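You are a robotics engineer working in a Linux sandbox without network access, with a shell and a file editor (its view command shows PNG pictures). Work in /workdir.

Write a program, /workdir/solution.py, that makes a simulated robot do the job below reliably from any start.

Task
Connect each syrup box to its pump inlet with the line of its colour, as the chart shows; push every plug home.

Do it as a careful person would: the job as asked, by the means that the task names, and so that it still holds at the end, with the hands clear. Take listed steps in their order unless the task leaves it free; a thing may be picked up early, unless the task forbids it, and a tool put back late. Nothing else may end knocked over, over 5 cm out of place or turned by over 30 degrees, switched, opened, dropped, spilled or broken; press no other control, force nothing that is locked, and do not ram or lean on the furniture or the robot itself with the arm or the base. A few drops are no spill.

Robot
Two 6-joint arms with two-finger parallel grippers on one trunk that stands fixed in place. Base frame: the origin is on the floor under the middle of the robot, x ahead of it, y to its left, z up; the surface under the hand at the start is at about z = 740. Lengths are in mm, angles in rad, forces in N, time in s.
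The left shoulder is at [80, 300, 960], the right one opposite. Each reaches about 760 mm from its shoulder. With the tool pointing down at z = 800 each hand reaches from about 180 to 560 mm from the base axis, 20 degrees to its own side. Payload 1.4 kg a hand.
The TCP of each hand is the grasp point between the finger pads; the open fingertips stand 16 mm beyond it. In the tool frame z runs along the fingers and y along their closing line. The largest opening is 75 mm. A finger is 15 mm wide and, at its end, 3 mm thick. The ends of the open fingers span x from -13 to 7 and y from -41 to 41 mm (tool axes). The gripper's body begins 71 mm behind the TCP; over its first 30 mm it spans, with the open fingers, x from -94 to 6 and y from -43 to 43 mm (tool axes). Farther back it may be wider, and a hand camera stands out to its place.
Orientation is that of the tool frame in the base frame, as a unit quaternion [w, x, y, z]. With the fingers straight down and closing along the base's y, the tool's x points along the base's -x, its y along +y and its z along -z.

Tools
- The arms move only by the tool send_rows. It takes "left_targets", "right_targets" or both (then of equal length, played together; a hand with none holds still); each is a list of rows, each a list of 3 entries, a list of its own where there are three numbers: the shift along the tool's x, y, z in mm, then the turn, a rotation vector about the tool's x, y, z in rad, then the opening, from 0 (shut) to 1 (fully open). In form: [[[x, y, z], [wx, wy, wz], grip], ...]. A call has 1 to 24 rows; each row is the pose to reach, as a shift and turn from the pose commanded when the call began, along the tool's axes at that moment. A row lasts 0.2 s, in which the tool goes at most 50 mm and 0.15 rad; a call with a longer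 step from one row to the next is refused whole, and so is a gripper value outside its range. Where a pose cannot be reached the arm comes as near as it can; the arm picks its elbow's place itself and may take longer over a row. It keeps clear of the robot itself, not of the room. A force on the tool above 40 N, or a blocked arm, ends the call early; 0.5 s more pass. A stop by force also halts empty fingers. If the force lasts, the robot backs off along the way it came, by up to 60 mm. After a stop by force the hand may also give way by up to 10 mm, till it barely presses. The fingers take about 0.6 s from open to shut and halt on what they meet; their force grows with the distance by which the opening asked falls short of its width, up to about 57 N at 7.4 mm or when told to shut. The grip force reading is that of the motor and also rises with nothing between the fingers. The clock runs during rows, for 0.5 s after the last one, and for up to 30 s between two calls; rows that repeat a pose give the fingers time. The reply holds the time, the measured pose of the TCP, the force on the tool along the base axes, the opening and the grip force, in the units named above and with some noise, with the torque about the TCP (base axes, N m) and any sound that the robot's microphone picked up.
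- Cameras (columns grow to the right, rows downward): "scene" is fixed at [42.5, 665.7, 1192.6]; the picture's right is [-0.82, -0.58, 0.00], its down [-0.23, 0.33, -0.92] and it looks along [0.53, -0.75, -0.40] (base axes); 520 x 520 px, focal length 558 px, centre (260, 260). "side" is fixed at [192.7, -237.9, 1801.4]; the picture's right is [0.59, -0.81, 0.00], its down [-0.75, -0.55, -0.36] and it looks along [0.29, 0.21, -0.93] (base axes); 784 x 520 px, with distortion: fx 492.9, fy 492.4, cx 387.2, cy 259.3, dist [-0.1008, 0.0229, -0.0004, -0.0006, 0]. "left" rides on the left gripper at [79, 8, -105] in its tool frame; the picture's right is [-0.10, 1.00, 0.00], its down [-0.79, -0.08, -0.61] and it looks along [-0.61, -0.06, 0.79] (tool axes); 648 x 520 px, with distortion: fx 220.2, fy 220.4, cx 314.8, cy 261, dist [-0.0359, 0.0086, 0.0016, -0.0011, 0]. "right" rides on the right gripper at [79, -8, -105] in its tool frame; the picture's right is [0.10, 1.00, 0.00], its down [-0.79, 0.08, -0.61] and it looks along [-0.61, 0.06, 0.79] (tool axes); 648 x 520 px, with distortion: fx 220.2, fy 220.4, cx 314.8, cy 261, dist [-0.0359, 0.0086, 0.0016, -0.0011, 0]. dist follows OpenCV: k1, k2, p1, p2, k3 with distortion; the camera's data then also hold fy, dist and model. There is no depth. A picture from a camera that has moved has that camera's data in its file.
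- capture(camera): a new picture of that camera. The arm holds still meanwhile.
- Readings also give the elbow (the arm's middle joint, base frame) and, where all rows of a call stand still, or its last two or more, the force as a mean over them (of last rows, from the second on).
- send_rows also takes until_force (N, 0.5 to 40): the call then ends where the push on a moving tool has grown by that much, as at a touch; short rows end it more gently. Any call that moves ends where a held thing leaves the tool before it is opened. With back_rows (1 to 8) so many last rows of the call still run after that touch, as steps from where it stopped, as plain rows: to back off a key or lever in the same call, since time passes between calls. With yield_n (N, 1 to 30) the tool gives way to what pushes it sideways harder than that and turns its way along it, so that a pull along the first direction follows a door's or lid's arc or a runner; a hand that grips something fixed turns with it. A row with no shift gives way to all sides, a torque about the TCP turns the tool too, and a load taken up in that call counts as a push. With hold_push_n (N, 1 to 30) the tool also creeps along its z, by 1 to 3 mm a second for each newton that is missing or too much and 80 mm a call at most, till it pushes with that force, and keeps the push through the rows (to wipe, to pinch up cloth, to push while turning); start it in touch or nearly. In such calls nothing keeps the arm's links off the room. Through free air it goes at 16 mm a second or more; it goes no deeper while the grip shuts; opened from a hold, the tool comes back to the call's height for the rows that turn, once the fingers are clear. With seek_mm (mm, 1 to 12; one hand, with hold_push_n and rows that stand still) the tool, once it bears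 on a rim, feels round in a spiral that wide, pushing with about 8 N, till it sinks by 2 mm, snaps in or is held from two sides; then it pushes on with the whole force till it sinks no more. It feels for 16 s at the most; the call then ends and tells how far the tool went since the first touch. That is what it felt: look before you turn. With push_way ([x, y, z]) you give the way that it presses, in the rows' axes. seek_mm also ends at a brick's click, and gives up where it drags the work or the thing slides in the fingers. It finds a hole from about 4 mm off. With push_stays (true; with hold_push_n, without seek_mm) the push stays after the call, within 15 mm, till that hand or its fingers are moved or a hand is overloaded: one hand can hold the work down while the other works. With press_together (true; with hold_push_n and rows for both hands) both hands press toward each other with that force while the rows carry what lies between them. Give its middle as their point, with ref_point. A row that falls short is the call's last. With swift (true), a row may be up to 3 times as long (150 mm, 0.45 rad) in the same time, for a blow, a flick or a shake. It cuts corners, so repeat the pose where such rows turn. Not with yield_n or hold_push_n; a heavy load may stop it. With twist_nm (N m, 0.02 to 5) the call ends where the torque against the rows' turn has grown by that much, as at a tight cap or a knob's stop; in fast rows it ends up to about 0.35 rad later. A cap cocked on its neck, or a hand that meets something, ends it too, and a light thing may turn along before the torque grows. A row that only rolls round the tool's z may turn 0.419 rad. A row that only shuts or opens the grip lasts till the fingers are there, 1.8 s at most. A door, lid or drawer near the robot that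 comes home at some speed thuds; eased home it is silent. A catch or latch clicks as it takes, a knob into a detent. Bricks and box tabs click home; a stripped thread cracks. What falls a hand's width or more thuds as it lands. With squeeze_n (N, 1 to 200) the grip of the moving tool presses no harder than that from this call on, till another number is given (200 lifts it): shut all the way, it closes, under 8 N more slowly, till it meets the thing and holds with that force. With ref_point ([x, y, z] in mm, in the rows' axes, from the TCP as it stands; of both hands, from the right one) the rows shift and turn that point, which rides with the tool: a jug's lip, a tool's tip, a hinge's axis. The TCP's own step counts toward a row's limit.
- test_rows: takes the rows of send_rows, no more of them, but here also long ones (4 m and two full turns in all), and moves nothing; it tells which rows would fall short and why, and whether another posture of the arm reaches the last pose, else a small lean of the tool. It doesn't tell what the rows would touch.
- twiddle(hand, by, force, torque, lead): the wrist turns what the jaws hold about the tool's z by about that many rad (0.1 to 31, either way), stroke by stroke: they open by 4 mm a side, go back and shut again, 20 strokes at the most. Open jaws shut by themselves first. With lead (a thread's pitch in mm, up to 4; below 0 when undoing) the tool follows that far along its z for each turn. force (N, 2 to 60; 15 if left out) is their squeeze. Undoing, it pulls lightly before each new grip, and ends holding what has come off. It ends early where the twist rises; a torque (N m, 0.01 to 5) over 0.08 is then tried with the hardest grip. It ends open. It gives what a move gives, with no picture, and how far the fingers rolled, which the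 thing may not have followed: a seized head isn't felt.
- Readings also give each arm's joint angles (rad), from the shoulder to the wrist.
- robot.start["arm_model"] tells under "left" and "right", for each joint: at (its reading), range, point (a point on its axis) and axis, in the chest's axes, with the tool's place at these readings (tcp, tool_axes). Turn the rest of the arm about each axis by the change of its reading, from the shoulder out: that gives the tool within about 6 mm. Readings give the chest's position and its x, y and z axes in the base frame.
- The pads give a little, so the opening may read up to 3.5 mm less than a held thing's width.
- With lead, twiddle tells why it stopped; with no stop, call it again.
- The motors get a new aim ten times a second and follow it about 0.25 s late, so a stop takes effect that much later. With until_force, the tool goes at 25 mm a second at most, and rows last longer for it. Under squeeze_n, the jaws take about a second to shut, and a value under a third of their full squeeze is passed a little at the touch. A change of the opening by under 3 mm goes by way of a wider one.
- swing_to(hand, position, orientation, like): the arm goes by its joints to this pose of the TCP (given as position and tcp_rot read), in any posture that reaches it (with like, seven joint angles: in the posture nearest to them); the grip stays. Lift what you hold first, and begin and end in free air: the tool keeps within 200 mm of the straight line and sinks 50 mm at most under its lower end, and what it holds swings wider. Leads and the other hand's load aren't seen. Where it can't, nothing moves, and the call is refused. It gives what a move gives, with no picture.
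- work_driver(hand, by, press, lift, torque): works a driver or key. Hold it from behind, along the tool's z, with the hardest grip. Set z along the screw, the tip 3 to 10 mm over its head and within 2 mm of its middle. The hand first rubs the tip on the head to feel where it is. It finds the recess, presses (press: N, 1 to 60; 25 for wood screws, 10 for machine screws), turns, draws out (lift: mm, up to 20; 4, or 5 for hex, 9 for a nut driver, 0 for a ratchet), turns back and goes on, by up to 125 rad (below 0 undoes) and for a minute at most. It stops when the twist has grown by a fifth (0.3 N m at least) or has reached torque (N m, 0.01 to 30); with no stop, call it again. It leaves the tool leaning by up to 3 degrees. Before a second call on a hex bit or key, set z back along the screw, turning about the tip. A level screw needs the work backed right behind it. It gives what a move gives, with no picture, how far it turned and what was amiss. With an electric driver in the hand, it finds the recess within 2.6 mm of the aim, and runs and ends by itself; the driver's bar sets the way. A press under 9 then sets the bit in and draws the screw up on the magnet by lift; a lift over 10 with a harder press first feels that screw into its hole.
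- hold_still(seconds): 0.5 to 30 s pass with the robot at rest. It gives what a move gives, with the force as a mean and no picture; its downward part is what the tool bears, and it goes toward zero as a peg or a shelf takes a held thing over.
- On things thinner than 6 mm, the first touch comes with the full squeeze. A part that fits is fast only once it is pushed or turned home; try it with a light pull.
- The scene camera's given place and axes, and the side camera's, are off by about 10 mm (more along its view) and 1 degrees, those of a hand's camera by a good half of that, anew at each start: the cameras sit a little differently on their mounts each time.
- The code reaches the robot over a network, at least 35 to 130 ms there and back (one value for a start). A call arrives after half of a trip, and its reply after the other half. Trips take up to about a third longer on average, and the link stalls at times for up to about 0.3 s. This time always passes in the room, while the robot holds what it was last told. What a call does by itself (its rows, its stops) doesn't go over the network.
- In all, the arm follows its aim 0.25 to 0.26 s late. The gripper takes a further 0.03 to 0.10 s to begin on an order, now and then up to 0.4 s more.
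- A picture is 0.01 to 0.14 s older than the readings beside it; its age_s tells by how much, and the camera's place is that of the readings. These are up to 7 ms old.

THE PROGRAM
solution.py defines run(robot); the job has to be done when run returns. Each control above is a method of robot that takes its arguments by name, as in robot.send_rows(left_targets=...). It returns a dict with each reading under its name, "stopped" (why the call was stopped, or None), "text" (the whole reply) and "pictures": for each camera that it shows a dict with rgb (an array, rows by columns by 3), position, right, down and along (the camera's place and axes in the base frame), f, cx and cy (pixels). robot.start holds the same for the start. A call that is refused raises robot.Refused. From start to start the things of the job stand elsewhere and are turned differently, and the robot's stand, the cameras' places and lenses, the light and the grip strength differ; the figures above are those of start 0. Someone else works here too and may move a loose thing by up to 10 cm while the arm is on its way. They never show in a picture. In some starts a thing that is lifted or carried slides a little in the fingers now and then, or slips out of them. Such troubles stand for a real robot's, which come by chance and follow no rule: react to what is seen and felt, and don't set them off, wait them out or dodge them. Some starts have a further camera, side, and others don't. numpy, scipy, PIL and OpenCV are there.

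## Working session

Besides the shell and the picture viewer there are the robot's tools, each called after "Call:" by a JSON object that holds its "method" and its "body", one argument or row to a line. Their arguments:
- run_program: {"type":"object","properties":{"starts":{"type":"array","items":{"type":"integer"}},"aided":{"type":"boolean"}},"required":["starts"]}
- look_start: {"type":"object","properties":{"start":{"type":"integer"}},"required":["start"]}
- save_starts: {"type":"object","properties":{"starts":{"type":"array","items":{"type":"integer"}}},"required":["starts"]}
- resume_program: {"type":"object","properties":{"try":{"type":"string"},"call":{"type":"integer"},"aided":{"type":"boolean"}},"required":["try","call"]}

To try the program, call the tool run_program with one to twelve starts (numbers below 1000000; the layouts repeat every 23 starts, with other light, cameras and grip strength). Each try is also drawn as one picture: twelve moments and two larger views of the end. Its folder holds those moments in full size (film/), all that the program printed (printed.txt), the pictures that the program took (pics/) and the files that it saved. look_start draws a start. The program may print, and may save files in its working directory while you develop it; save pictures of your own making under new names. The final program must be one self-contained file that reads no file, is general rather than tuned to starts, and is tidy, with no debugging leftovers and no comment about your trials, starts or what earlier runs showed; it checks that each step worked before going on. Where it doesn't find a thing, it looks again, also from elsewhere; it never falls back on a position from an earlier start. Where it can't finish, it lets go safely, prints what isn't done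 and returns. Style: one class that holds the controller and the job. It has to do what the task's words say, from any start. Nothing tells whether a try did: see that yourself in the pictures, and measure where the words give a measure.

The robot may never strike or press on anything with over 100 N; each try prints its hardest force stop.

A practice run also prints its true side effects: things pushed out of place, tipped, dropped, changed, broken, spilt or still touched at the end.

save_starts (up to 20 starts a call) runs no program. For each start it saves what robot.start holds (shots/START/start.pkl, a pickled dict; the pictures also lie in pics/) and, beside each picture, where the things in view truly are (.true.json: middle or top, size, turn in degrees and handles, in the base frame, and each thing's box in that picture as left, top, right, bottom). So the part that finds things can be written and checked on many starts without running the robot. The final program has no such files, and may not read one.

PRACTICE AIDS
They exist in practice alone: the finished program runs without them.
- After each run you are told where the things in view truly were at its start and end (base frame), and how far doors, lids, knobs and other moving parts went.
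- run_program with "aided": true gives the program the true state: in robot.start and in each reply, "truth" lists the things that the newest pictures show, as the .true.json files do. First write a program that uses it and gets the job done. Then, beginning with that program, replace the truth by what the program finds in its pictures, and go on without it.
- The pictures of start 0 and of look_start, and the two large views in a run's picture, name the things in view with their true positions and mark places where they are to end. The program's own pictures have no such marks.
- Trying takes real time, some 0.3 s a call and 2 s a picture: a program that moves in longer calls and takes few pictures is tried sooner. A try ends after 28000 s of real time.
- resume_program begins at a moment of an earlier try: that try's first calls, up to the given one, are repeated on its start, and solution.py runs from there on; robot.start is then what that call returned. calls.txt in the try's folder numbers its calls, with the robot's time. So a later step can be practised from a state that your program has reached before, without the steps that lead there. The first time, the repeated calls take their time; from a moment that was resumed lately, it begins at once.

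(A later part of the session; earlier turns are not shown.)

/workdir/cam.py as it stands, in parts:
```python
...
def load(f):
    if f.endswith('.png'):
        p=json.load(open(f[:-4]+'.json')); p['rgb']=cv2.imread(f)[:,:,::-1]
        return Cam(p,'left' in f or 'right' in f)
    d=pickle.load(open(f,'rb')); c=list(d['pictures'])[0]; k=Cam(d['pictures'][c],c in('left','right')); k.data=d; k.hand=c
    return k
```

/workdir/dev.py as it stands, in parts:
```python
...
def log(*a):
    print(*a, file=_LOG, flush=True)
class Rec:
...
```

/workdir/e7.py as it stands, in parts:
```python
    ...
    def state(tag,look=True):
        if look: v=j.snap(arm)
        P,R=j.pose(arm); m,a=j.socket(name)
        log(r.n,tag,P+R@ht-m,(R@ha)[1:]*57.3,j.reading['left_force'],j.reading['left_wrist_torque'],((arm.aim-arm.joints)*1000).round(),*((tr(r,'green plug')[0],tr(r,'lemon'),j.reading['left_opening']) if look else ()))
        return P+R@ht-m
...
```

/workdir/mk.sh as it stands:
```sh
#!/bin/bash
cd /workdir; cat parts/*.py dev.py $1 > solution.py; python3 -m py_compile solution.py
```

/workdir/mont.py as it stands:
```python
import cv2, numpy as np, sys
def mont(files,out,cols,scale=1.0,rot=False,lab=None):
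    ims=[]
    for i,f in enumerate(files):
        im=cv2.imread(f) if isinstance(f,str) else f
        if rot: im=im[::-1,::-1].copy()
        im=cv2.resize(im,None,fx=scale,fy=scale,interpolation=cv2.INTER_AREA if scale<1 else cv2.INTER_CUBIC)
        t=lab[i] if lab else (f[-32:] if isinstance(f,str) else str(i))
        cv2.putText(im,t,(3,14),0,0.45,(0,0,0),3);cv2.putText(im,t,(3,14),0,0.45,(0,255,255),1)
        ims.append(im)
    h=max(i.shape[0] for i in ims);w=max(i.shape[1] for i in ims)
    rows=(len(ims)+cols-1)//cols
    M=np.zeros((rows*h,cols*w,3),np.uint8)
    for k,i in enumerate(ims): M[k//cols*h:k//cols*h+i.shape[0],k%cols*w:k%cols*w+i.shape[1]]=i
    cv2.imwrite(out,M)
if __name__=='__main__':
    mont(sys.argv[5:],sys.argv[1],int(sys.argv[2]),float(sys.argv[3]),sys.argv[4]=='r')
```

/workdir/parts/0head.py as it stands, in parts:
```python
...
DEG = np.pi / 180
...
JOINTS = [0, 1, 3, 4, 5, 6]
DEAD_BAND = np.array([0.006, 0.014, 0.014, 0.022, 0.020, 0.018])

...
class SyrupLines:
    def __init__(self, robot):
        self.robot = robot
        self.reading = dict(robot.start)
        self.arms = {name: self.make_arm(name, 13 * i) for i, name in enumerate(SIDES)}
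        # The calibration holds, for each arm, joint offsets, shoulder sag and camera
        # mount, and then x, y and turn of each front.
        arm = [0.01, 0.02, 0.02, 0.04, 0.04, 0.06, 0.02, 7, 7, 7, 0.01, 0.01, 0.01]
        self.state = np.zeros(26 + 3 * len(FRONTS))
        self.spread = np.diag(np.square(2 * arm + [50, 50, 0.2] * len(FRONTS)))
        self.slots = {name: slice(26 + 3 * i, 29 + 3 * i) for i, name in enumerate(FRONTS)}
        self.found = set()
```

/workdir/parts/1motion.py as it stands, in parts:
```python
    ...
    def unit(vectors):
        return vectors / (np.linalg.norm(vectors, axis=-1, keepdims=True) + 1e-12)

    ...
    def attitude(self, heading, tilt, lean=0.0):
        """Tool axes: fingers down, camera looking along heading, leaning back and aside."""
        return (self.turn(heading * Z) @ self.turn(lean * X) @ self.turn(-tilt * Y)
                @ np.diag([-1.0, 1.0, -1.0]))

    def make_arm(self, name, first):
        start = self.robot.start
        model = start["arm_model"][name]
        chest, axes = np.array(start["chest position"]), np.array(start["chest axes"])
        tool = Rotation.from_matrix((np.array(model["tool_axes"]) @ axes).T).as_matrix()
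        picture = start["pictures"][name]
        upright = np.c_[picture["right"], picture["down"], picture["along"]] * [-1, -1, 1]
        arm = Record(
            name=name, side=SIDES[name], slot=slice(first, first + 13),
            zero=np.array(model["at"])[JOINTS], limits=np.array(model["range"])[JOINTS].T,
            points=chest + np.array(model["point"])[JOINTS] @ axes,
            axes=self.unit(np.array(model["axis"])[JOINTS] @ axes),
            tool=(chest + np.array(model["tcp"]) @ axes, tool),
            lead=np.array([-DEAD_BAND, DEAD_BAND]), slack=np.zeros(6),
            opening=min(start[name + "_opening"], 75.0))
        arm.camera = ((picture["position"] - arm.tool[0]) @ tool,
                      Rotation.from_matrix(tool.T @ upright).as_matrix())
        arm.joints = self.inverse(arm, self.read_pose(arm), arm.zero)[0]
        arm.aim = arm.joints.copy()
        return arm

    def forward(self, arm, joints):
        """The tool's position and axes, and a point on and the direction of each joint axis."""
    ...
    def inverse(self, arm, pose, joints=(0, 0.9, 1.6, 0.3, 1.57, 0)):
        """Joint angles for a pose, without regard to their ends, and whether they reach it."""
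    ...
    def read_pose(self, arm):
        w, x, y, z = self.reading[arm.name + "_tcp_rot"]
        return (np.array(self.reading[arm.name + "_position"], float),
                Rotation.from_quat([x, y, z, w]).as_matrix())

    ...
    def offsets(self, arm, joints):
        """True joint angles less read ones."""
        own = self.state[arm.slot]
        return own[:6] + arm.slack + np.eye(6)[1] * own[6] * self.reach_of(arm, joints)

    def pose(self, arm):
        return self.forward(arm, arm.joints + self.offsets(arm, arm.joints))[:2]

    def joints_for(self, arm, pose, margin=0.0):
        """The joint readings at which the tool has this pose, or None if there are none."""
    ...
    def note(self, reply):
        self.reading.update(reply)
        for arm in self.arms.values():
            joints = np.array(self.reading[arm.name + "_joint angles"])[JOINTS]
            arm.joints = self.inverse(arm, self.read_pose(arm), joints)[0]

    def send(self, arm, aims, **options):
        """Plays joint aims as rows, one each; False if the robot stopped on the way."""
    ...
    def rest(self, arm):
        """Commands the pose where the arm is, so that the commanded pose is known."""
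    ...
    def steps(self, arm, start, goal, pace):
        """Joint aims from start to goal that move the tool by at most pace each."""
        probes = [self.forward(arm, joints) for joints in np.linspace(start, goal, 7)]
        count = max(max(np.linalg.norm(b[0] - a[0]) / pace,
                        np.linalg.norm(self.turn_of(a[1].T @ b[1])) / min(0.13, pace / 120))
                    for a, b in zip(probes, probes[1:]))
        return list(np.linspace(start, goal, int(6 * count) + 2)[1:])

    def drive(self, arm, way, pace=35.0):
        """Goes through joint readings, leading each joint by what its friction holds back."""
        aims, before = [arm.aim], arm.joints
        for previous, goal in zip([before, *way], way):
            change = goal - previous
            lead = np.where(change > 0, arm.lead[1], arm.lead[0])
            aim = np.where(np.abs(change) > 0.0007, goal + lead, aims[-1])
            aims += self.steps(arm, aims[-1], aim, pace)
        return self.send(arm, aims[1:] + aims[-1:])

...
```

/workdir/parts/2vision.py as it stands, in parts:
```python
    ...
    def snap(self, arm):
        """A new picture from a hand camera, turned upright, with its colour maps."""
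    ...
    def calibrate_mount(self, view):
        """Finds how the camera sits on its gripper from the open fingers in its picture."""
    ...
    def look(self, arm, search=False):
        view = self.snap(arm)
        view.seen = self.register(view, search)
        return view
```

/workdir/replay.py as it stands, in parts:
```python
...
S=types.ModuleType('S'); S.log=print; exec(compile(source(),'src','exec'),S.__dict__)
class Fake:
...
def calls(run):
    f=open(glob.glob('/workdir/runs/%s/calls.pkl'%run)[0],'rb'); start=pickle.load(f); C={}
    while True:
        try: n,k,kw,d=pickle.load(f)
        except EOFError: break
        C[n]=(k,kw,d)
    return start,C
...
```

View /workdir/tmp/a.jpg

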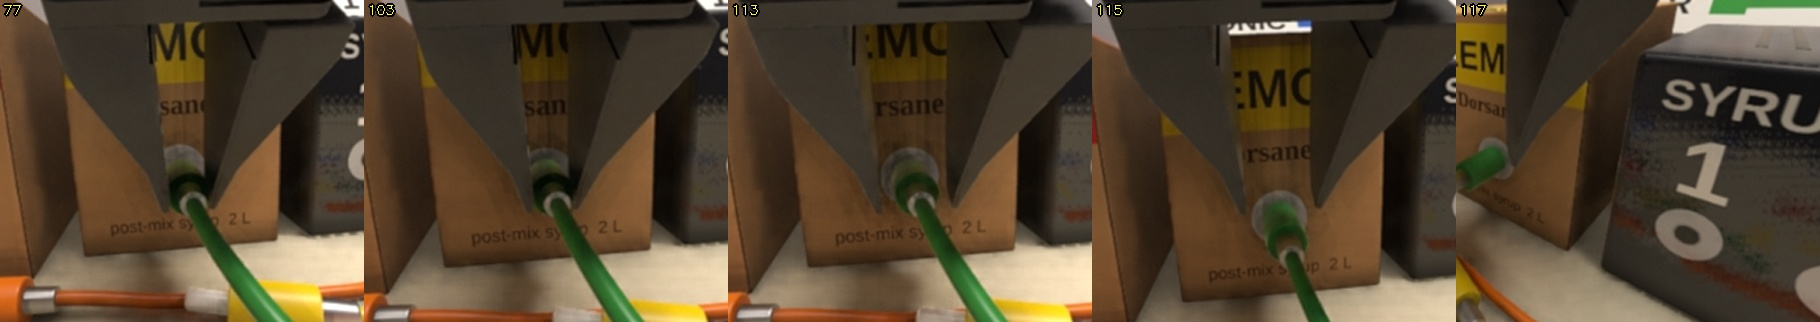

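```bash
cd /workdir && python3 - <<'EOF'
s=open('parts/1motion.py').read()
a=s.index("    def drive(self")
s=s[:a]+'''    def led(self, arm, joints, change):
        """The aim at which joints that run in the sense of change come to rest there."""
        return joints + np.where(change > 0, arm.lead[1], arm.lead[0])

    def learn_friction(self, arm, goal, change, gain):
        for j in np.flatnonzero(np.abs(change) > 0.012):
            arm.lead[int(change[j] > 0), j] += gain * np.clip(goal[j] - arm.joints[j], -0.02, 0.02)
        arm.lead = np.clip(arm.lead, FRICTION_LEAD - 0.03, FRICTION_LEAD + 0.03)

    def drive(self, arm, way, pace=35.0, learn=True):
        """Goes through joint readings, leading each joint by what its friction holds back."""
        aims = [arm.aim]
        for previous, goal in zip([arm.joints, *way], way):
            change = goal - previous
            aim = np.where(np.abs(change) > 0.001, self.led(arm, goal, change), aims[-1])
            aims += self.steps(arm, aims[-1], aim, pace)
        easing = [aims[-1] + share * (aims[-2] - aims[-1]) for share in (0.4, 0.12, 0, 0)]
        if not self.send(arm, aims[1:-1] + easing):
            return False
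        if learn:
            self.learn_friction(arm, goal, change, 0.5)
        return True

    def move(self, arm, *poses, pace=35.0, learn=True):
        """Goes through poses; False if one is out of reach or the arm was stopped."""
        way = [self.joints_for(arm, pose) for pose in poses]
        return all(joints is not None for joints in way) and self.drive(arm, way, pace, learn)

    def run_up(self, arm, pose, point, way):
        """A joint motion that brings a point of the tool straight in and turns every joint."""
        goal, changes = self.inverse(arm, pose)[0], []
        for yaw, pitch in itertools.product((-0.03, 0, 0.03), repeat=2):
            turn = self.turn(yaw * Z) @ pose[1] @ self.turn(pitch * Y)
            start = pose[0] + (pose[1] - turn) @ point - 9 * way
            changes.append(goal - self.inverse(arm, (start, turn), goal)[0])
        return max(changes, key=lambda change: np.abs(change[:5]).min())

    def land(self, arm, pose, run_up, gain):
        """Backs off and runs up to a pose: joints that start from rest would stick or jump."""
        goal = self.joints_for(arm, pose)
        if goal is None:
            return False
        back, aim = self.led(arm, goal - run_up, -run_up), self.led(arm, goal, run_up)
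        if not self.send(arm, [*self.steps(arm, arm.aim, back, 15), back,
                               *np.linspace(aim - run_up, aim, 5), aim]):
            return False
        self.learn_friction(arm, goal, np.sign(run_up), gain)
        return True

    def press(self, arm, pose, point, force):
        """Aims so far past a pose that the soft joints there bear a force at a tool's point."""
        goal = self.joints_for(arm, pose)
        if goal is None:
            return False
        ahead = self.inverse(arm, (pose[0] + 2 * self.unit(force), pose[1]), goal)[0]
        change = ahead - self.offsets(arm, goal) - goal
        position, turn, pivots, hinges = self.forward(arm, ahead)
        give = np.cross(hinges, position + turn @ point - pivots) @ force / JOINT_STIFFNESS
        aim = np.where(np.abs(change) > 0.001, self.led(arm, goal, change), goal) + give
        return self.send(arm, self.steps(arm, arm.aim, aim, 25))

    def relax(self, arm):
        return self.send(arm, self.steps(arm, arm.aim, arm.joints + arm.lead.mean(axis=0), 40))

    def grip(self, arm, opening):
        """Sets the fingers' opening and gives the one that they reach."""
        arm.opening = opening
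        self.send(arm, [arm.aim] * 2)
        return self.reading[arm.name + "_opening"]

'''
s=s.replace("lead=np.array([-DEAD_BAND, DEAD_BAND]), slack=np.zeros(6),","lead=FRICTION_LEAD.copy(), slack=np.zeros(6), held=None,")
s=s.replace("""        self.reading.update(reply)
""","""        self.reading.update(reply)
        self.snapped |= "snap" in str(reply.get("heard"))
""")
open('parts/1motion.py','w').write(s)
s=open('parts/0head.py').read()
s=s.replace("DEAD_BAND = np.array([0.006, 0.014, 0.014, 0.022, 0.020, 0.018])","""JOINT_STIFFNESS = np.array([80e3, 80e3, 80e3, 10e3, 10e3, 10e3])  # N mm / rad
# How far a joint's aim leads it when it runs down and up; refined while working.
FRICTION_LEAD = np.array([[-6, -22, -18, -17, -16, -15], [6, 18, 12, 16, 16, 15]]) / 1000""")
s=s.replace("""        self.found = set()
""","""        self.found = set()
        self.ports = []
        self.snapped = False
""")
open('parts/0head.py','w').write(s)
EOF
python3 - <<'EOF'
import sys; sys.path.insert(0,'/workdir')
from replay import *
start,C=calls('004*'); r=Fake(); r.start=start; j=S.SyrupLines(r); arm=j.arms['left']; print(arm.limits)
D=S.DEG
for x,y,z,h,t in [(330,200,970,-10,42),(330,120,960,-15,42),(340,320,918,0,20),(340,320,930,-10,22),(340,300,930,-50,30),(340,320,940,20,35),(380,220,860,0,40)]:
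    q=j.joints_for(arm,(np.array([x,y,z]),j.attitude(h*D,t*D))); print(q, None if q is None else (j.forward(arm,q)[2][3:5],j.forward(arm,q)[3][4]))
print(j.forward(arm,q)[2:], j.forward(j.arms['right'],q)[3])
P,R,pts,ax=j.forward(arm,q); print((pts-P)@R)
import time; t=time.time()
for i in range(100): j.joints_for(arm,(np.array([x,y,z]),j.attitude(h*D,40*D)))
print((time.time()-t)*10,'ms')
EOF
```

```text
[[-2.58 -1.54  0.03 -1.54  0.03 -2.06]
 [ 3.02  2.06  3.05  1.54  3.11  2.06]]
[ 0.42 -0.43  2.32  0.53  1.74  0.19] (array([[ 208.19,  233.55, 1178.75],
       [ 279.77,  201.47, 1149.01]]), array([ 0.69, -0.31,  0.66]))
[ 0.69 -0.24  2.24  0.46  1.85  0.33] (array([[ 217.86,  170.14, 1170.24],
       [ 277.69,  120.93, 1138.07]]), array([ 0.6 , -0.49,  0.63]))
[-0.08 -0.09  2.16  0.73  1.54 -0.07] (array([[ 299.28,  318.07, 1158.87],
       [ 361.49,  322.8 , 1102.8 ]]), array([0.94, 0.07, 0.34]))
[-0.09 -0.13  2.15  0.75  1.47 -0.25] (array([[ 292.05,  321.25, 1169.61],
       [ 355.48,  327.09, 1115.02]]), array([0.93, 0.09, 0.36]))
[-0.14 -0.13  2.16  0.81  1.13 -0.94] (array([[ 289.49,  331.51, 1166.75],
       [ 348.45,  339.64, 1107.63]]), array([0.95, 0.13, 0.29]))
[ 0.   -0.33  2.32  0.56  1.77  0.29] (array([[ 243.55,  299.74, 1163.27],
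       [ 317.24,  299.66, 1123.17]]), array([ 0.84, -0.  ,  0.55]))
[ 0.31 -0.04  2.48  0.02  1.77  0.24] (array([[ 262.88,  234.23, 1073.49],
       [ 336.18,  210.48, 1040.32]]), array([ 0.74, -0.24,  0.62]))
(array([[  60.12,  299.98,  919.  ],
       [  79.13,  293.76,  959.9 ],
       [  70.19,  296.72, 1223.74],
       [ 262.88,  234.23, 1073.49],
       [ 336.18,  210.48, 1040.32],
       [ 329.52,  220.  ,  988.64]]), array([[ 0.  ,  0.  , -1.  ],
       [ 0.31,  0.95,  0.  ],
       [ 0.31,  0.95, -0.  ],
       [ 0.31,  0.95, -0.  ],
       [ 0.74, -0.24,  0.62],
       [-0.64, -0.  ,  0.77]])) [[ 0.    0.    1.  ]
 [-0.31  0.95  0.  ]
 [-0.31  0.95 -0.  ]
 [-0.31  0.95  0.  ]
 [-0.74 -0.24 -0.62]
 [ 0.64 -0.   -0.77]]
[[ 207.12   79.98 -250.81]
 [ 166.26   73.76 -269.92]
 [   3.52   76.72 -477.78]
 [ -47.51   14.23 -238.83]
 [ -82.34   -9.52 -166.3 ]
 [ -44.02    0.   -130.99]]
1.3059020042419434 ms
```

```bash
cd /workdir && cat > e8.py <<'EOF'
def run(robot):
    r=Rec(robot); j=r.job=SyrupLines(r)
    od=j.drive
    def drive(arm,way,*a):
        ok=od(arm,way,*a); log('  #%d'%r.n,'err',j.read_pose(arm)[0]-j.forward(arm,way[-1])[0],((arm.joints-way[-1])*1000).round(1),((arm.aim-arm.joints)*1000).round(1)); return ok
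    j.drive=drive
    for arm in j.arms.values():
        j.rest(arm); v=j.snap(arm); log('mount',j.calibrate_mount(v),j.state[arm.slot][7:])
    for arm in j.arms.values():
        for x,y,z,hd,t in [(330,160,960,-10,42),(340,300,930,-50,30),(340,240,940,30,35),(380,200,870,0,42),(340,320,925,0,20)]:
            j.move(arm,(np.array([x,arm.side*y,z*1.]),j.attitude(arm.side*hd*DEG,t*DEG)))
            v=j.look(arm,True); log(j.robot.n,v.seen,j.state[arm.slot]*([57.3]*7+[1]*3+[57.3]*3),arm.slack*1000)
    log(j.state[26:].reshape(6,3)*[1,1,57.3])
EOF
./mk.sh e8.py
```

```text
(no output)
```

Call:
{"method": "run_program", "body": {
  "starts": [1,2,3,4,6,7,9,15],
  "aided": true
}}

```text
start 1: the program ran to its end; ended at 31 s after 24 calls; force stops 0; side effects: none; picture: runs/011_start1/film.png
truly, at the start (base frame, mm): red line middle [416.0, 26.0, 744.0]; red plug middle [420.0, 324.0, 749.0], turned 165.0 degrees; red plug middle [383.0, -270.0, 749.0], turned -17.0 degrees; yellow line middle [496.0, 115.0, 744.0]; yellow plug middle [492.0, 418.0, 749.0], turned 1.0 degrees; yellow plug middle [498.0, -186.0, 749.0], turned -180.0 degrees; blue line middle [331.0, 138.0, 744.0]; blue plug middle [324.0, 440.0, 749.0], turned 9.0 degrees; blue plug middle [338.0, -164.0, 749.0], turned 4.0 degrees; orange line middle [433.0, 233.0, 744.0]; orange plug middle [417.0, 535.0, 749.0], turned 3.0 degrees; orange plug middle [446.0, -69.0, 749.0], turned -178.0 degrees; green line middle [421.0, 135.0, 747.0]; green plug middle [398.0, 429.0, 749.0], turned 170.0 degrees; green plug middle [528.0, -144.0, 749.0], turned 18.0 degrees; ginger syrup box middle [617.0, -295.0, 807.0], turned -91.0 degrees
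truly, at the end (base frame, mm): red line middle [416.0, 26.0, 744.0]; red plug middle [420.0, 324.0, 749.0], turned 165.0 degrees; red plug middle [383.0, -270.0, 749.0], turned -17.0 degrees; yellow line middle [496.0, 115.0, 744.0]; yellow plug middle [492.0, 418.0, 749.0], turned 1.0 degrees; yellow plug middle [498.0, -186.0, 749.0], turned -180.0 degrees; blue line middle [331.0, 138.0, 744.0]; blue plug middle [324.0, 440.0, 749.0], turned 9.0 degrees; blue plug middle [338.0, -164.0, 749.0], turned 4.0 degrees; orange line middle [433.0, 233.0, 744.0]; orange plug middle [417.0, 535.0, 749.0], turned 3.0 degrees; orange plug middle [446.0, -69.0, 749.0], turned -178.0 degrees; green line middle [421.0, 135.0, 747.0]; green plug middle [398.0, 429.0, 749.0], turned 170.0 degrees; green plug middle [528.0, -144.0, 749.0], turned 18.0 degrees; ginger syrup box middle [617.0, -295.0, 807.0], turned -91.0 degrees

start 2: the program ran to its end; ended at 32 s after 24 calls; force stops 0; side effects: none; picture: runs/011_start2/film.png
truly, at the start (base frame, mm): red line middle [415.0, -122.0, 746.0]; red plug middle [417.0, 175.0, 749.0], turned -163.0 degrees; red plug middle [395.0, -420.0, 749.0], turned -1.0 degrees; yellow line middle [503.0, -36.0, 744.0]; yellow plug middle [497.0, 266.0, 749.0], turned 1.0 degrees; yellow plug middle [508.0, -338.0, 749.0], turned -180.0 degrees; blue line middle [335.0, -65.0, 744.0]; blue plug middle [336.0, 237.0, 749.0], turned 7.0 degrees; blue plug middle [335.0, -367.0, 749.0], turned 2.0 degrees; orange line middle [443.0, 65.0, 744.0]; orange plug middle [447.0, 368.0, 749.0], turned -1.0 degrees; orange plug middle [435.0, -236.0, 749.0], turned 171.0 degrees; green line middle [408.0, -94.0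, 744.0]; green plug middle [372.0, 204.0, 749.0], turned 1.0 degrees; green plug middle [441.0, -391.0, 749.0], turned 7.0 degrees; cola syrup box middle [605.0, 343.0, 807.0], turned -86.0 degrees
truly, at the end (base frame, mm): red line middle [415.0, -122.0, 746.0]; red plug middle [417.0, 175.0, 749.0], turned -163.0 degrees; red plug middle [395.0, -420.0, 749.0], turned -1.0 degrees; yellow line middle [503.0, -36.0, 744.0]; yellow plug middle [497.0, 266.0, 749.0], turned 1.0 degrees; yellow plug middle [508.0, -338.0, 749.0], turned -180.0 degrees; blue line middle [335.0, -65.0, 744.0]; blue plug middle [336.0, 237.0, 749.0], turned 7.0 degrees; blue plug middle [335.0, -367.0, 749.0], turned 2.0 degrees; orange line middle [443.0, 65.0, 744.0]; orange plug middle [447.0, 368.0, 749.0], turned -1.0 degrees; orange plug middle [435.0, -236.0, 749.0], turned 171.0 degrees; green line middle [408.0, -94.0, 744.0]; green plug middle [372.0, 204.0, 749.0], turned 1.0 degrees; green plug middle [441.0, -391.0, 749.0], turned 7.0 degrees; cola syrup box middle [605.0, 343.0, 807.0], turned -86.0 degrees

start 3: the program ran to its end; ended at 33 s after 24 calls; force stops 0; side effects: none; picture: runs/011_start3/film.png
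truly, at the start (base frame, mm): red line middle [420.0, -184.0, 744.0]; red plug middle [411.0, 118.0, 749.0], turned -178.0 degrees; red plug middle [432.0, -485.0, 749.0], turned 3.0 degrees; yellow line middle [500.0, -112.0, 744.0]; yellow plug middle [497.0, 190.0, 749.0], turned 1.0 degrees; yellow plug middle [502.0, -414.0, 749.0], turned 180.0 degrees; blue line middle [363.0, -218.0, 744.0]; blue plug middle [356.0, 84.0, 749.0], turned -179.0 degrees; blue plug middle [377.0, -520.0, 749.0], turned 4.0 degrees; orange line middle [450.0, -88.0, 744.0]; orange plug middle [451.0, 214.0, 749.0], turned 0.0 degrees; orange plug middle [447.0, -390.0, 749.0], turned 179.0 degrees; green line middle [414.0, -59.0, 746.0]; green plug middle [397.0, 236.0, 749.0], turned 178.0 degrees; green plug middle [527.0, -329.0, 749.0], turned 29.0 degrees; syrup pump unit middle [620.0, -38.0, 800.0], turned -90.0 degrees
truly, at the end (base frame, mm): red line middle [420.0, -184.0, 744.0]; red plug middle [411.0, 118.0, 749.0], turned -178.0 degrees; red plug middle [432.0, -485.0, 749.0], turned 3.0 degrees; yellow line middle [500.0, -112.0, 744.0]; yellow plug middle [497.0, 190.0, 749.0], turned 1.0 degrees; yellow plug middle [502.0, -414.0, 749.0], turned 180.0 degrees; blue line middle [363.0, -218.0, 744.0]; blue plug middle [356.0, 84.0, 749.0], turned -179.0 degrees; blue plug middle [377.0, -520.0, 749.0], turned 4.0 degrees; orange line middle [450.0, -88.0, 744.0]; orange plug middle [451.0, 214.0, 749.0], turned 0.0 degrees; orange plug middle [447.0, -390.0, 749.0], turned 179.0 degrees; green line middle [414.0, -59.0, 746.0]; green plug middle [397.0, 236.0, 749.0], turned 178.0 degrees; green plug middle [527.0, -329.0, 749.0], turned 29.0 degrees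; cola syrup box middle [576.0, 297.0, 807.0], turned -85.0 degrees

start 4: the program ran to its end; ended at 31 s after 24 calls; force stops 0; side effects: none; picture: runs/011_start4/film.png
truly, at the start (base frame, mm): red line middle [375.0, -137.0, 744.0]; red plug middle [369.0, 165.0, 749.0], turned -179.0 degrees; red plug middle [383.0, -439.0, 749.0], turned 2.0 degrees; yellow line middle [443.0, -114.0, 744.0]; yellow plug middle [433.0, 189.0, 749.0], turned 2.0 degrees; yellow plug middle [452.0, -415.0, 749.0], turned -179.0 degrees; blue line middle [278.0, -60.0, 744.0]; blue plug middle [286.0, 242.0, 749.0], turned 6.0 degrees; blue plug middle [271.0, -362.0, 749.0], turned 1.0 degrees; orange line middle [404.0, -25.0, 744.0]; orange plug middle [403.0, 278.0, 749.0], turned 1.0 degrees; orange plug middle [403.0, -326.0, 749.0], turned 179.0 degrees; green line middle [346.0, -55.0, 744.0]; green plug middle [348.0, 248.0, 749.0], turned 179.0 degrees; green plug middle [344.0, -356.0, 749.0], turned 0.0 degrees; cola syrup box middle [541.0, 353.0, 807.0], turned -81.0 degrees
truly, at the end (base frame, mm): red line middle [375.0, -137.0, 744.0]; red plug middle [369.0, 165.0, 749.0], turned -179.0 degrees; red plug middle [383.0, -439.0, 749.0], turned 2.0 degrees; yellow line middle [443.0, -114.0, 744.0]; yellow plug middle [433.0, 189.0, 749.0], turned 2.0 degrees; yellow plug middle [452.0, -415.0, 749.0], turned -179.0 degrees; blue line middle [278.0, -60.0, 744.0]; blue plug middle [286.0, 242.0, 749.0], turned 6.0 degrees; blue plug middle [271.0, -362.0, 749.0], turned 1.0 degrees; orange line middle [404.0, -25.0, 744.0]; orange plug middle [403.0, 278.0, 749.0], turned 1.0 degrees; orange plug middle [403.0, -326.0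, 749.0], turned 179.0 degrees; green line middle [346.0, -55.0, 744.0]; green plug middle [348.0, 248.0, 749.0], turned 179.0 degrees; green plug middle [344.0, -356.0, 749.0], turned 0.0 degrees; cola syrup box middle [541.0, 353.0, 807.0], turned -81.0 degrees

start 6: the program ran to its end; ended at 31 s after 24 calls; force stops 0; side effects: none; picture: runs/011_start6/film.png
truly, at the start (base frame, mm): red line middle [368.0, -71.0, 744.0]; red plug middle [368.0, 231.0, 749.0], turned 180.0 degrees; red plug middle [369.0, -373.0, 749.0], turned 1.0 degrees; yellow line middle [453.0, 20.0, 744.0]; yellow plug middle [459.0, 322.0, 749.0], turned -1.0 degrees; yellow plug middle [444.0, -282.0, 749.0], turned 178.0 degrees; blue line middle [282.0, -110.0, 744.0]; blue plug middle [292.0, 192.0, 749.0], turned 6.0 degrees; blue plug middle [273.0, -412.0, 749.0], turned 1.0 degrees; orange line middle [397.0, 20.0, 744.0]; orange plug middle [398.0, 322.0, 749.0], turned 0.0 degrees; orange plug middle [394.0, -282.0, 749.0], turned 179.0 degrees; green line middle [316.0, 31.0, 744.0]; green plug middle [318.0, 333.0, 749.0], turned 179.0 degrees; green plug middle [316.0, -271.0, 749.0], turned 0.0 degrees; tonic syrup box middle [570.0, -135.0, 807.0], turned -90.0 degrees
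truly, at the end (base frame, mm): red line middle [368.0, -71.0, 744.0]; red plug middle [368.0, 231.0, 749.0], turned 180.0 degrees; red plug middle [369.0, -373.0, 749.0], turned 1.0 degrees; yellow line middle [453.0, 20.0, 744.0]; yellow plug middle [459.0, 322.0, 749.0], turned -1.0 degrees; yellow plug middle [444.0, -282.0, 749.0], turned 178.0 degrees; blue line middle [282.0, -110.0, 744.0]; blue plug middle [292.0, 192.0, 749.0], turned 6.0 degrees; blue plug middle [273.0, -412.0, 749.0], turned 1.0 degrees; orange line middle [397.0, 20.0, 744.0]; orange plug middle [398.0, 322.0, 749.0], turned 0.0 degrees; orange plug middle [394.0, -282.0, 749.0], turned 179.0 degrees; green line middle [316.0, 31.0, 744.0]; green plug middle [318.0, 333.0, 749.0], turned 179.0 degrees; green plug middle [316.0, -271.0, 749.0], turned 0.0 degrees; mango syrup box middle [570.0, -260.0, 807.0], turned -90.0 degrees

start 7: the program ran to its end; ended at 32 s after 24 calls; force stops 0; side effects: none; picture: runs/011_start7/film.png
truly, at the start (base frame, mm): red line middle [367.0, 85.0, 744.0]; red plug middle [368.0, 387.0, 749.0], turned 179.0 degrees; red plug middle [368.0, -217.0, 749.0], turned 1.0 degrees; yellow line middle [450.0, 209.0, 744.0]; yellow plug middle [465.0, 511.0, 749.0], turned -2.0 degrees; yellow plug middle [434.0, -92.0, 749.0], turned 177.0 degrees; blue line middle [293.0, 26.0, 744.0]; blue plug middle [274.0, 328.0, 749.0], turned 9.0 degrees; blue plug middle [313.0, -275.0, 749.0], turned 5.0 degrees; orange line middle [407.0, 110.0, 744.0]; orange plug middle [403.0, 412.0, 749.0], turned 1.0 degrees; orange plug middle [407.0, -192.0, 749.0], turned 180.0 degrees; green line middle [304.0, 147.0, 744.0];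 green plug middle [288.0, 449.0, 749.0], turned -177.0 degrees; green plug middle [321.0, -155.0, 749.0], turned 4.0 degrees; ginger syrup box middle [561.0, -299.0, 807.0], turned -100.0 degrees
truly, at the end (base frame, mm): red line middle [367.0, 85.0, 744.0]; red plug middle [368.0, 387.0, 749.0], turned 179.0 degrees; red plug middle [368.0, -217.0, 749.0], turned 1.0 degrees; yellow line middle [450.0, 209.0, 744.0]; yellow plug middle [465.0, 511.0, 749.0], turned -2.0 degrees; yellow plug middle [434.0, -92.0, 749.0], turned 177.0 degrees; blue line middle [293.0, 26.0, 744.0]; blue plug middle [274.0, 328.0, 749.0], turned 9.0 degrees; blue plug middle [313.0, -275.0, 749.0], turned 5.0 degrees; orange line middle [407.0, 110.0, 744.0]; orange plug middle [403.0, 412.0, 749.0], turned 1.0 degrees; orange plug middle [407.0, -192.0, 749.0], turned 180.0 degrees; green line middle [304.0, 147.0, 744.0]; green plug middle [288.0, 449.0, 749.0], turned -177.0 degrees; green plug middle [321.0, -155.0, 749.0], turned 4.0 degrees; ginger syrup box middle [561.0, -299.0, 807.0], turned -100.0 degrees

start 9: the program ran to its end; ended at 31 s after 24 calls; force stops 0; side effects: none; picture: runs/011_start9/film.png
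truly, at the start (base frame, mm): red line middle [455.0, -146.0, 744.0]; red plug middle [410.0, 152.0, 749.0], turned -173.0 degrees; red plug middle [498.0, -444.0, 749.0], turned 5.0 degrees; yellow line middle [479.0, -93.0, 747.0]; yellow plug middle [521.0, 207.0, 749.0], turned -12.0 degrees; yellow plug middle [453.0, -393.0, 749.0], turned 171.0 degrees; blue line middle [334.0, -20.0, 744.0]; blue plug middle [345.0, 281.0, 749.0], turned 5.0 degrees; blue plug middle [323.0, -322.0, 749.0], turned 0.0 degrees; orange line middle [490.0, 37.0, 744.0]; orange plug middle [460.0, 338.0, 749.0], turned 5.0 degrees; orange plug middle [517.0, -263.0, 749.0], turned -175.0 degrees; green line middle [366.0, -118.0, 744.0]; green plug middle [367.0, 185.0, 749.0], turned 179.0 degrees; green plug middle [367.0, -419.0, 749.0], turned 1.0 degrees; tonic syrup box middle [620.0, -185.0, 807.0], turned -90.0 degrees
truly, at the end (base frame, mm): red line middle [455.0, -146.0, 744.0]; red plug middle [410.0, 152.0, 749.0], turned -173.0 degrees; red plug middle [498.0, -444.0, 749.0], turned 5.0 degrees; yellow line middle [479.0, -93.0, 747.0]; yellow plug middle [521.0, 207.0, 749.0], turned -12.0 degrees; yellow plug middle [453.0, -393.0, 749.0], turned 171.0 degrees; blue line middle [334.0, -20.0, 744.0]; blue plug middle [345.0, 281.0, 749.0], turned 5.0 degrees; blue plug middle [323.0, -322.0, 749.0], turned 0.0 degrees; orange line middle [490.0, 37.0, 744.0]; orange plug middle [460.0, 338.0, 749.0], turned 5.0 degrees; orange plug middle [517.0, -263.0, 749.0], turned -175.0 degrees; green line middle [366.0, -118.0, 744.0]; green plug middle [367.0, 185.0, 749.0], turned 179.0 degrees; green plug middle [367.0, -419.0, 749.0], turned 1.0 degrees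; cola syrup box middle [602.0, 355.0, 807.0], turned -75.0 degrees

start 15: the program ran to its end; ended at 33 s after 24 calls; force stops 0; side effects: none; picture: runs/011_start15/film.png
truly, at the start (base frame, mm): red line middle [312.0, 140.0, 745.0]; red plug middle [303.0, 440.0, 749.0], turned 176.0 degrees; red plug middle [364.0, -156.0, 749.0], turned 7.0 degrees; yellow line middle [472.0, -41.0, 745.0]; yellow plug middle [468.0, 260.0, 749.0], turned 0.0 degrees; yellow plug middle [449.0, -340.0, 749.0], turned 171.0 degrees; blue line middle [354.0, 143.0, 744.0]; blue plug middle [395.0, 441.0, 749.0], turned -10.0 degrees; blue plug middle [294.0, -151.0, 749.0], turned 174.0 degrees; orange line middle [456.0, 95.0, 744.0]; orange plug middle [453.0, 397.0, 749.0], turned 180.0 degrees; orange plug middle [484.0, -205.0, 749.0], turned 4.0 degrees; green line middle [298.0, 45.0, 745.0]; green plug middle [278.0, 346.0, 749.0], turned 6.0 degrees; green plug middle [327.0, -255.0, 749.0], turned -178.0 degrees; syrup pump unit middle [570.0, 112.0, 800.0], turned -90.0 degrees
truly, at the end (base frame, mm): red line middle [312.0, 140.0, 745.0]; red plug middle [303.0, 440.0, 749.0], turned 176.0 degrees; red plug middle [364.0, -156.0, 749.0], turned 7.0 degrees; yellow line middle [472.0, -41.0, 745.0]; yellow plug middle [468.0, 260.0, 749.0], turned 0.0 degrees; yellow plug middle [449.0, -340.0, 749.0], turned 171.0 degrees; blue line middle [354.0, 143.0, 744.0]; blue plug middle [395.0, 441.0, 749.0], turned -10.0 degrees; blue plug middle [294.0, -151.0, 749.0], turned 174.0 degrees; orange line middle [456.0, 95.0, 744.0]; orange plug middle [453.0, 397.0, 749.0], turned 180.0 degrees; orange plug middle [484.0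, -205.0, 749.0], turned 4.0 degrees; green line middle [298.0, 45.0, 745.0]; green plug middle [278.0, 346.0, 749.0], turned 6.0 degrees; green plug middle [327.0, -255.0, 749.0], turned -178.0 degrees; ginger syrup box middle [555.0, -341.0, 807.0], turned -90.0 degrees
```

```bash
cd /workdir; cat runs/011_start1/log.txt | cut -c1-200; grep -h -o "^[0-9]* [{s].*[})]" runs/011*/log.txt | tr -d "' " | paste - - - - - - - - - -; python3 replay.py '011_start1' 5 100
```

```text
mount True [ 0.34 -0.63  2.25 -0.    0.   -0.  ]
mount True [ 1.78  0.68 -4.95  0.01 -0.01 -0.01]
  #5 err [ 2.4 -0.6  2.2] [-1.8  3.5 -7.8 -2.   2.9  5.3] [  7.8 -25.5  19.8 -15.   13.1   9.7]
6 {'orange', 'blue', 'pump', 'green', 'red', 'yellow'} [-0.08  0.94  0.59  1.45 -2.11  3.11 -0.64  0.32 -0.65  2.24 -0.11  0.22 -0.02] [-0.08  0.09  0.1   0.25 -0.37  0.24]
  #7 err [-1.54 -1.29 -0.76] [6.3 0.8 0.2 5.6 5.1 5. ] [-12.3  17.2 -18.2  10.4 -21.1 -20. ]
8 {'orange', 'blue', 'pump', 'red', 'yellow'} [-0.08 -0.53  1.55  2.3  -2.41  3.36 -0.22  0.5  -0.71  2.41 -0.13  0.1  -0.03] [-0.16 -0.26 -1.13 -0.7  -3.92  3.89]
  #9 err [0.23 0.7  0.86] [-1.6 -3.9  1.3 -2.1  1.3 -2.2] [  8.5 -19.9  14.6 -13.9  13.2  14.6]
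10 {'blue', 'red', 'yellow', 'pump'} [-0.09 -0.48  1.56  2.25 -2.47  3.37 -0.1   0.47 -0.78  2.38 -0.15  0.12 -0.06] [-0.66 -0.01 -0.56 -1.   -0.66  1.36]
  #11 err [-1.13 -1.44 -0.63] [  0.5   0.3  -1.8   6.6 -10.7  -3.4] [  7.2  17.3  17.  -21.5  -7.8 -14.1]
12 {'orange', 'blue', 'pump', 'green', 'red', 'yellow'} [-0.12  0.58  1.09  2.73 -2.67  3.07  1.4   0.5  -0.54  2.77 -0.09  0.04  0.02] [ -2.     6.17  -0.49 -10.64   0.5   -1.1 ]
  #13 err [-0.66 -0.35  0.27] [ 2.4 -8.9  8.5 -6.4  2.6  0.5] [-11.5 -12.8 -26.6  19.7 -15.8 -16.3]
14 {'orange', 'blue', 'pump', 'red', 'yellow'} [-0.08  0.48  1.15  2.79 -2.77  3.06  1.39  0.55 -0.39  2.8  -0.05  0.    0.07] [ 0.85 -0.58 -0.32  0.74 -4.4   3.71]
  #15 err [ 1.4 -0.4  2.9] [-5.6 -6.1 -2.8 -2.  -4.4 -2.9] [ 11.6 -15.9  14.8 -15.   20.4  17.9]
16 {'green'} [ 0.    0.78  0.99  0.56  0.41 -1.23 -0.53  1.79  0.68 -4.94  0.6  -0.37 -0.72] [ 0.    0.08  0.17  0.1   0.07 -0.1 ]
  #17 err [-0.66 -0.24 -2.  ] [ 0.3  4.6  2.4 -1.1  3.   3.5] [ -6.3  13.4 -20.4  17.1 -19.  -18.5]
18 {'orange', 'blue', 'pump', 'green'} [-0.2   0.31 -0.28  2.79 -1.08 -1.41 -0.63  1.98  0.81 -4.88  0.64 -0.47 -0.69] [-1.34 -0.17 -1.02 -1.37 -1.89 -0.02]
  #19 err [-0.22  1.16  1.83] [ 5.1 -3.4 -3.6  4.6  2.3  1.6] [  3.7 -15.5  17.  -20.7  15.9  14.9]
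20 {'orange', 'blue', 'green'} [-0.44  0.42 -0.4   2.5  -1.19 -1.58 -0.93  1.93  0.82 -4.88  0.64 -0.44 -0.69] [-2.01  1.48  0.28 -7.1   0.31  1.21]
  #21 err [-0.53  0.34 -1.09] [-1.8  2.1  0.6 -0.1 -8.4 -6. ] [  8.1  13.6  14.5 -18.2  -9.1 -10.7]
22 {'blue', 'yellow', 'pump', 'green'} [-0.7   0.03  0.17  2.33 -1.33 -1.76 -0.59  1.91  0.68 -4.9   0.61 -0.43 -0.73] [-3.67 -0.18  0.55 -2.33 -2.48 -1.2 ]
  #23 err [ 0.33  0.43 -0.28] [ 1.   2.8 -1.7  0.5 -1.1 -0.9] [ -7.2 -20.  -17.5  16.1 -12.2 -12.8]
24 {'orange', 'blue', 'pump', 'green'} [-0.58 -0.06  0.5   2.5  -1.24 -1.43  0.05  2.04  0.95 -4.88  0.68 -0.49 -0.66] [ 3.7   0.91 -0.1  -4.4  -0.17  6.66]
[[ 529.74  485.22    0.46]
 [ 530.68  360.22    0.37]
 [ 533.17  -34.8     0.48]
 [ 533.88 -159.77    0.58]
 [ 531.62 -293.43   -0.4 ]
 [ 531.78  162.61    0.41]]
6{orange,blue,pump,green,red,yellow}	8{orange,blue,pump,red,yellow}	10{blue,red,yellow,pump}	12{orange,blue,pump,green,red,yellow}	14{orange,blue,pump,red,yellow}	16{green}	18{orange,blue,pump,green}	20{orange,blue,green}	22{blue,yellow,pump,green}	24{orange,blue,pump,green}
6{pump,red,orange,blue,green,yellow}	8{yellow,pump,blue,red}	10{yellow,pump,red}	12{pump,red,orange,blue,yellow}	14{pump,red,orange,blue,yellow}	16{pump,red,orange,blue,green,yellow}	18{pump,blue,green,orange}	20{pump,blue,green,orange}	22{pump,orange,blue,green,yellow}	24{pump,orange,blue,green,yellow}
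6{yellow,blue,green,red,pump,orange}	8{blue,yellow,pump,red}	10{yellow,pump,red}	12{yellow,blue,red,pump,orange}	14{yellow,blue,red,pump,orange}	16{yellow,blue,green,red,pump,orange}	18{yellow,blue,green,pump,orange}	20{blue,green,pump,orange}	22{yellow,blue,green,red,pump,orange}	24{yellow,blue,green,red,pump,orange}
6{green,orange,pump,yellow,blue,red}	8{yellow,blue,pump,red}	10{yellow,pump,red}	12{orange,yellow,pump,blue,red}	14{blue,pump,red}	16{green,orange,pump,yellow,blue,red}	18{yellow,orange,blue,pump}	20{green,orange,blue,pump}	22{green,orange,pump,yellow,blue,red}	24{green,orange,pump,yellow,blue,red}
6{red,yellow,blue,orange,pump}	8{yellow,pump,red}	10{yellow,pump,red}	12{yellow,pump,blue,red}	14{yellow,pump,blue,red}	16{red,yellow,blue,orange,pump,green}	18{pump,blue,orange,green}	20{pump,blue,orange,green}	22{yellow,blue,orange,pump,green}	24{yellow,blue,orange,pump,green}
6{orange,red,yellow,pump,green,blue}	8{yellow,blue,red,pump}	10{yellow,red,pump}	12{yellow,blue,red,pump}	14{yellow,blue,red,pump}	16{orange,red,yellow,pump,green,blue}	18{green,orange,blue,pump}	20{green,orange,blue,pump}	22{orange,yellow,pump,green,blue}	24{orange,yellow,pump,green,blue}
6{yellow,orange,green,red,pump,blue}	8{yellow,red,pump,blue}	10{yellow,red,pump,blue}	12{yellow,orange,red,pump,blue}	14{yellow,orange,red,pump,blue}	16{yellow,orange,green,red,pump,blue}	18{green,pump,orange,blue}	20{green,orange,blue}	22{green,pump,orange,blue}	24{green,pump,orange,blue}
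6{red,yellow,pump}	8{red,yellow,pump}	10{red,yellow,pump}	12{red,yellow,blue,pump}	14{red,yellow,blue,pump}	16{orange,blue,yellow,red,green,pump}	18{orange,blue,yellow,green,pump}	20{green,orange,blue,pump}	22{orange,blue,yellow,red,green,pump}	24{orange,blue,yellow,red,pump}
```

View /workdir/tmp/a.jpg

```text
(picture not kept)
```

```bash
cd /workdir && ls runs | tail -12 && ls parts && for s in 1 2 3 4 6 7 9 15; do echo $s; tail -6 runs/011_start$s/log.txt | tr -d '\n' | tr -s ' '; echo; done; python3 - <<'EOF'
from replay import *
import json,glob
start,C=calls('011_start1')
print([ (t['name'],t['centre'],t.get('size')) for t in C[24][2]['truth']][-3:])
for f in sorted(glob.glob('shots/1/pics/*.true.json')):
    d=json.load(open(f)); print(f,[t['name'] for t in (d if isinstance(d,list) else d['things'])][-3:])
EOF
```

```text
007_start0
008_start0
009_start0
010_start0
011_start1
011_start15
011_start2
011_start3
011_start4
011_start6
011_start7
011_start9
0head.py
1motion.py
2vision.py
3plugs.py
1
[[ 529.74 485.22 0.46] [ 530.68 360.22 0.37] [ 533.17 -34.8 0.48] [ 533.88 -159.77 0.58] [ 531.62 -293.43 -0.4 ] [ 531.78 162.61 0.41]]
2
[[ 537.33 338.06 4.59] [ 552.94 211.28 0.13] [ 553.56 -184.22 0.05] [ 553.78 -309.31 0.02] [ 526.77 -436.92 -4.16] [ 553.12 13.05 0.13]]
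3
[[ 516.32 283.16 4.85] [ 558.45 152.65 -0.72] [ 553.6 -242.24 -0.75] [ 551.79 -367.05 -1.12] [ 544.12 -498.71 -8. ] [ 555.93 -44.8 -0.75]]
4
[[ 465.67 341. 8.64] [ 466.07 210.79 -0.81] [ 495.01 -185.68 0.27] [ 495.28 -310.68 0.04] [ 495.76 -436.15 0.66] [ 494.49 11.51 0.15]]
6
[[ 496.2 373.37 -1.37] [ 493.41 249.03 -1.15] [ 484.85 -146.14 -1.13] [ 482.13 -271.02 -1.44] [ 479.47 -396.03 -0.73] [ 489.01 51.02 -1.2 ]]
7
[[ 494.18 488.72 0.91] [ 494.58 362.69 0.24] [ 496.69 -32.32 0.16] [ 497.27 -157.41 0.28] [ 490.34 -284.33 -8.97] [ 495.64 165.17 0.31]]
9
[[ 522.63 341.18 15.42] [ 539.15 214.63 0.67] [ 543.78 -180.02 0.83] [ 545.1 -305.11 0.67] [ 546.58 -430.4 1.34] [ 541.52 17.25 0.65]]
15
[[ 510.91 427.36 -1.32] [ 508.1 302.16 -1.3 ] [ 499.65 -92.61 -1.25] [ 496.93 -217.31 -1.44] [ 479.78 -347.08 -1.18] [ 503.82 104.6 -1.24]]
[('green plug', [398.0, 429.0, 749.0], [18.0, 18.0, 58.0]), ('green plug', [528.0, -144.0, 749.0], [18.0, 18.0, 58.0]), ('ginger syrup box', [617.0, -295.0, 807.0], [110.0, 150.0, 135.0])]
shots/1/pics/000_left.true.json ['green plug', 'green plug', 'ginger syrup box']
shots/1/pics/000_right.true.json ['green plug', 'green plug', 'ginger syrup box']
shots/1/pics/000_scene.true.json ['green plug', 'green plug', 'ginger syrup box']
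shots/1/pics/000_side.true.json ['green plug', 'green plug', 'ginger syrup box']
```

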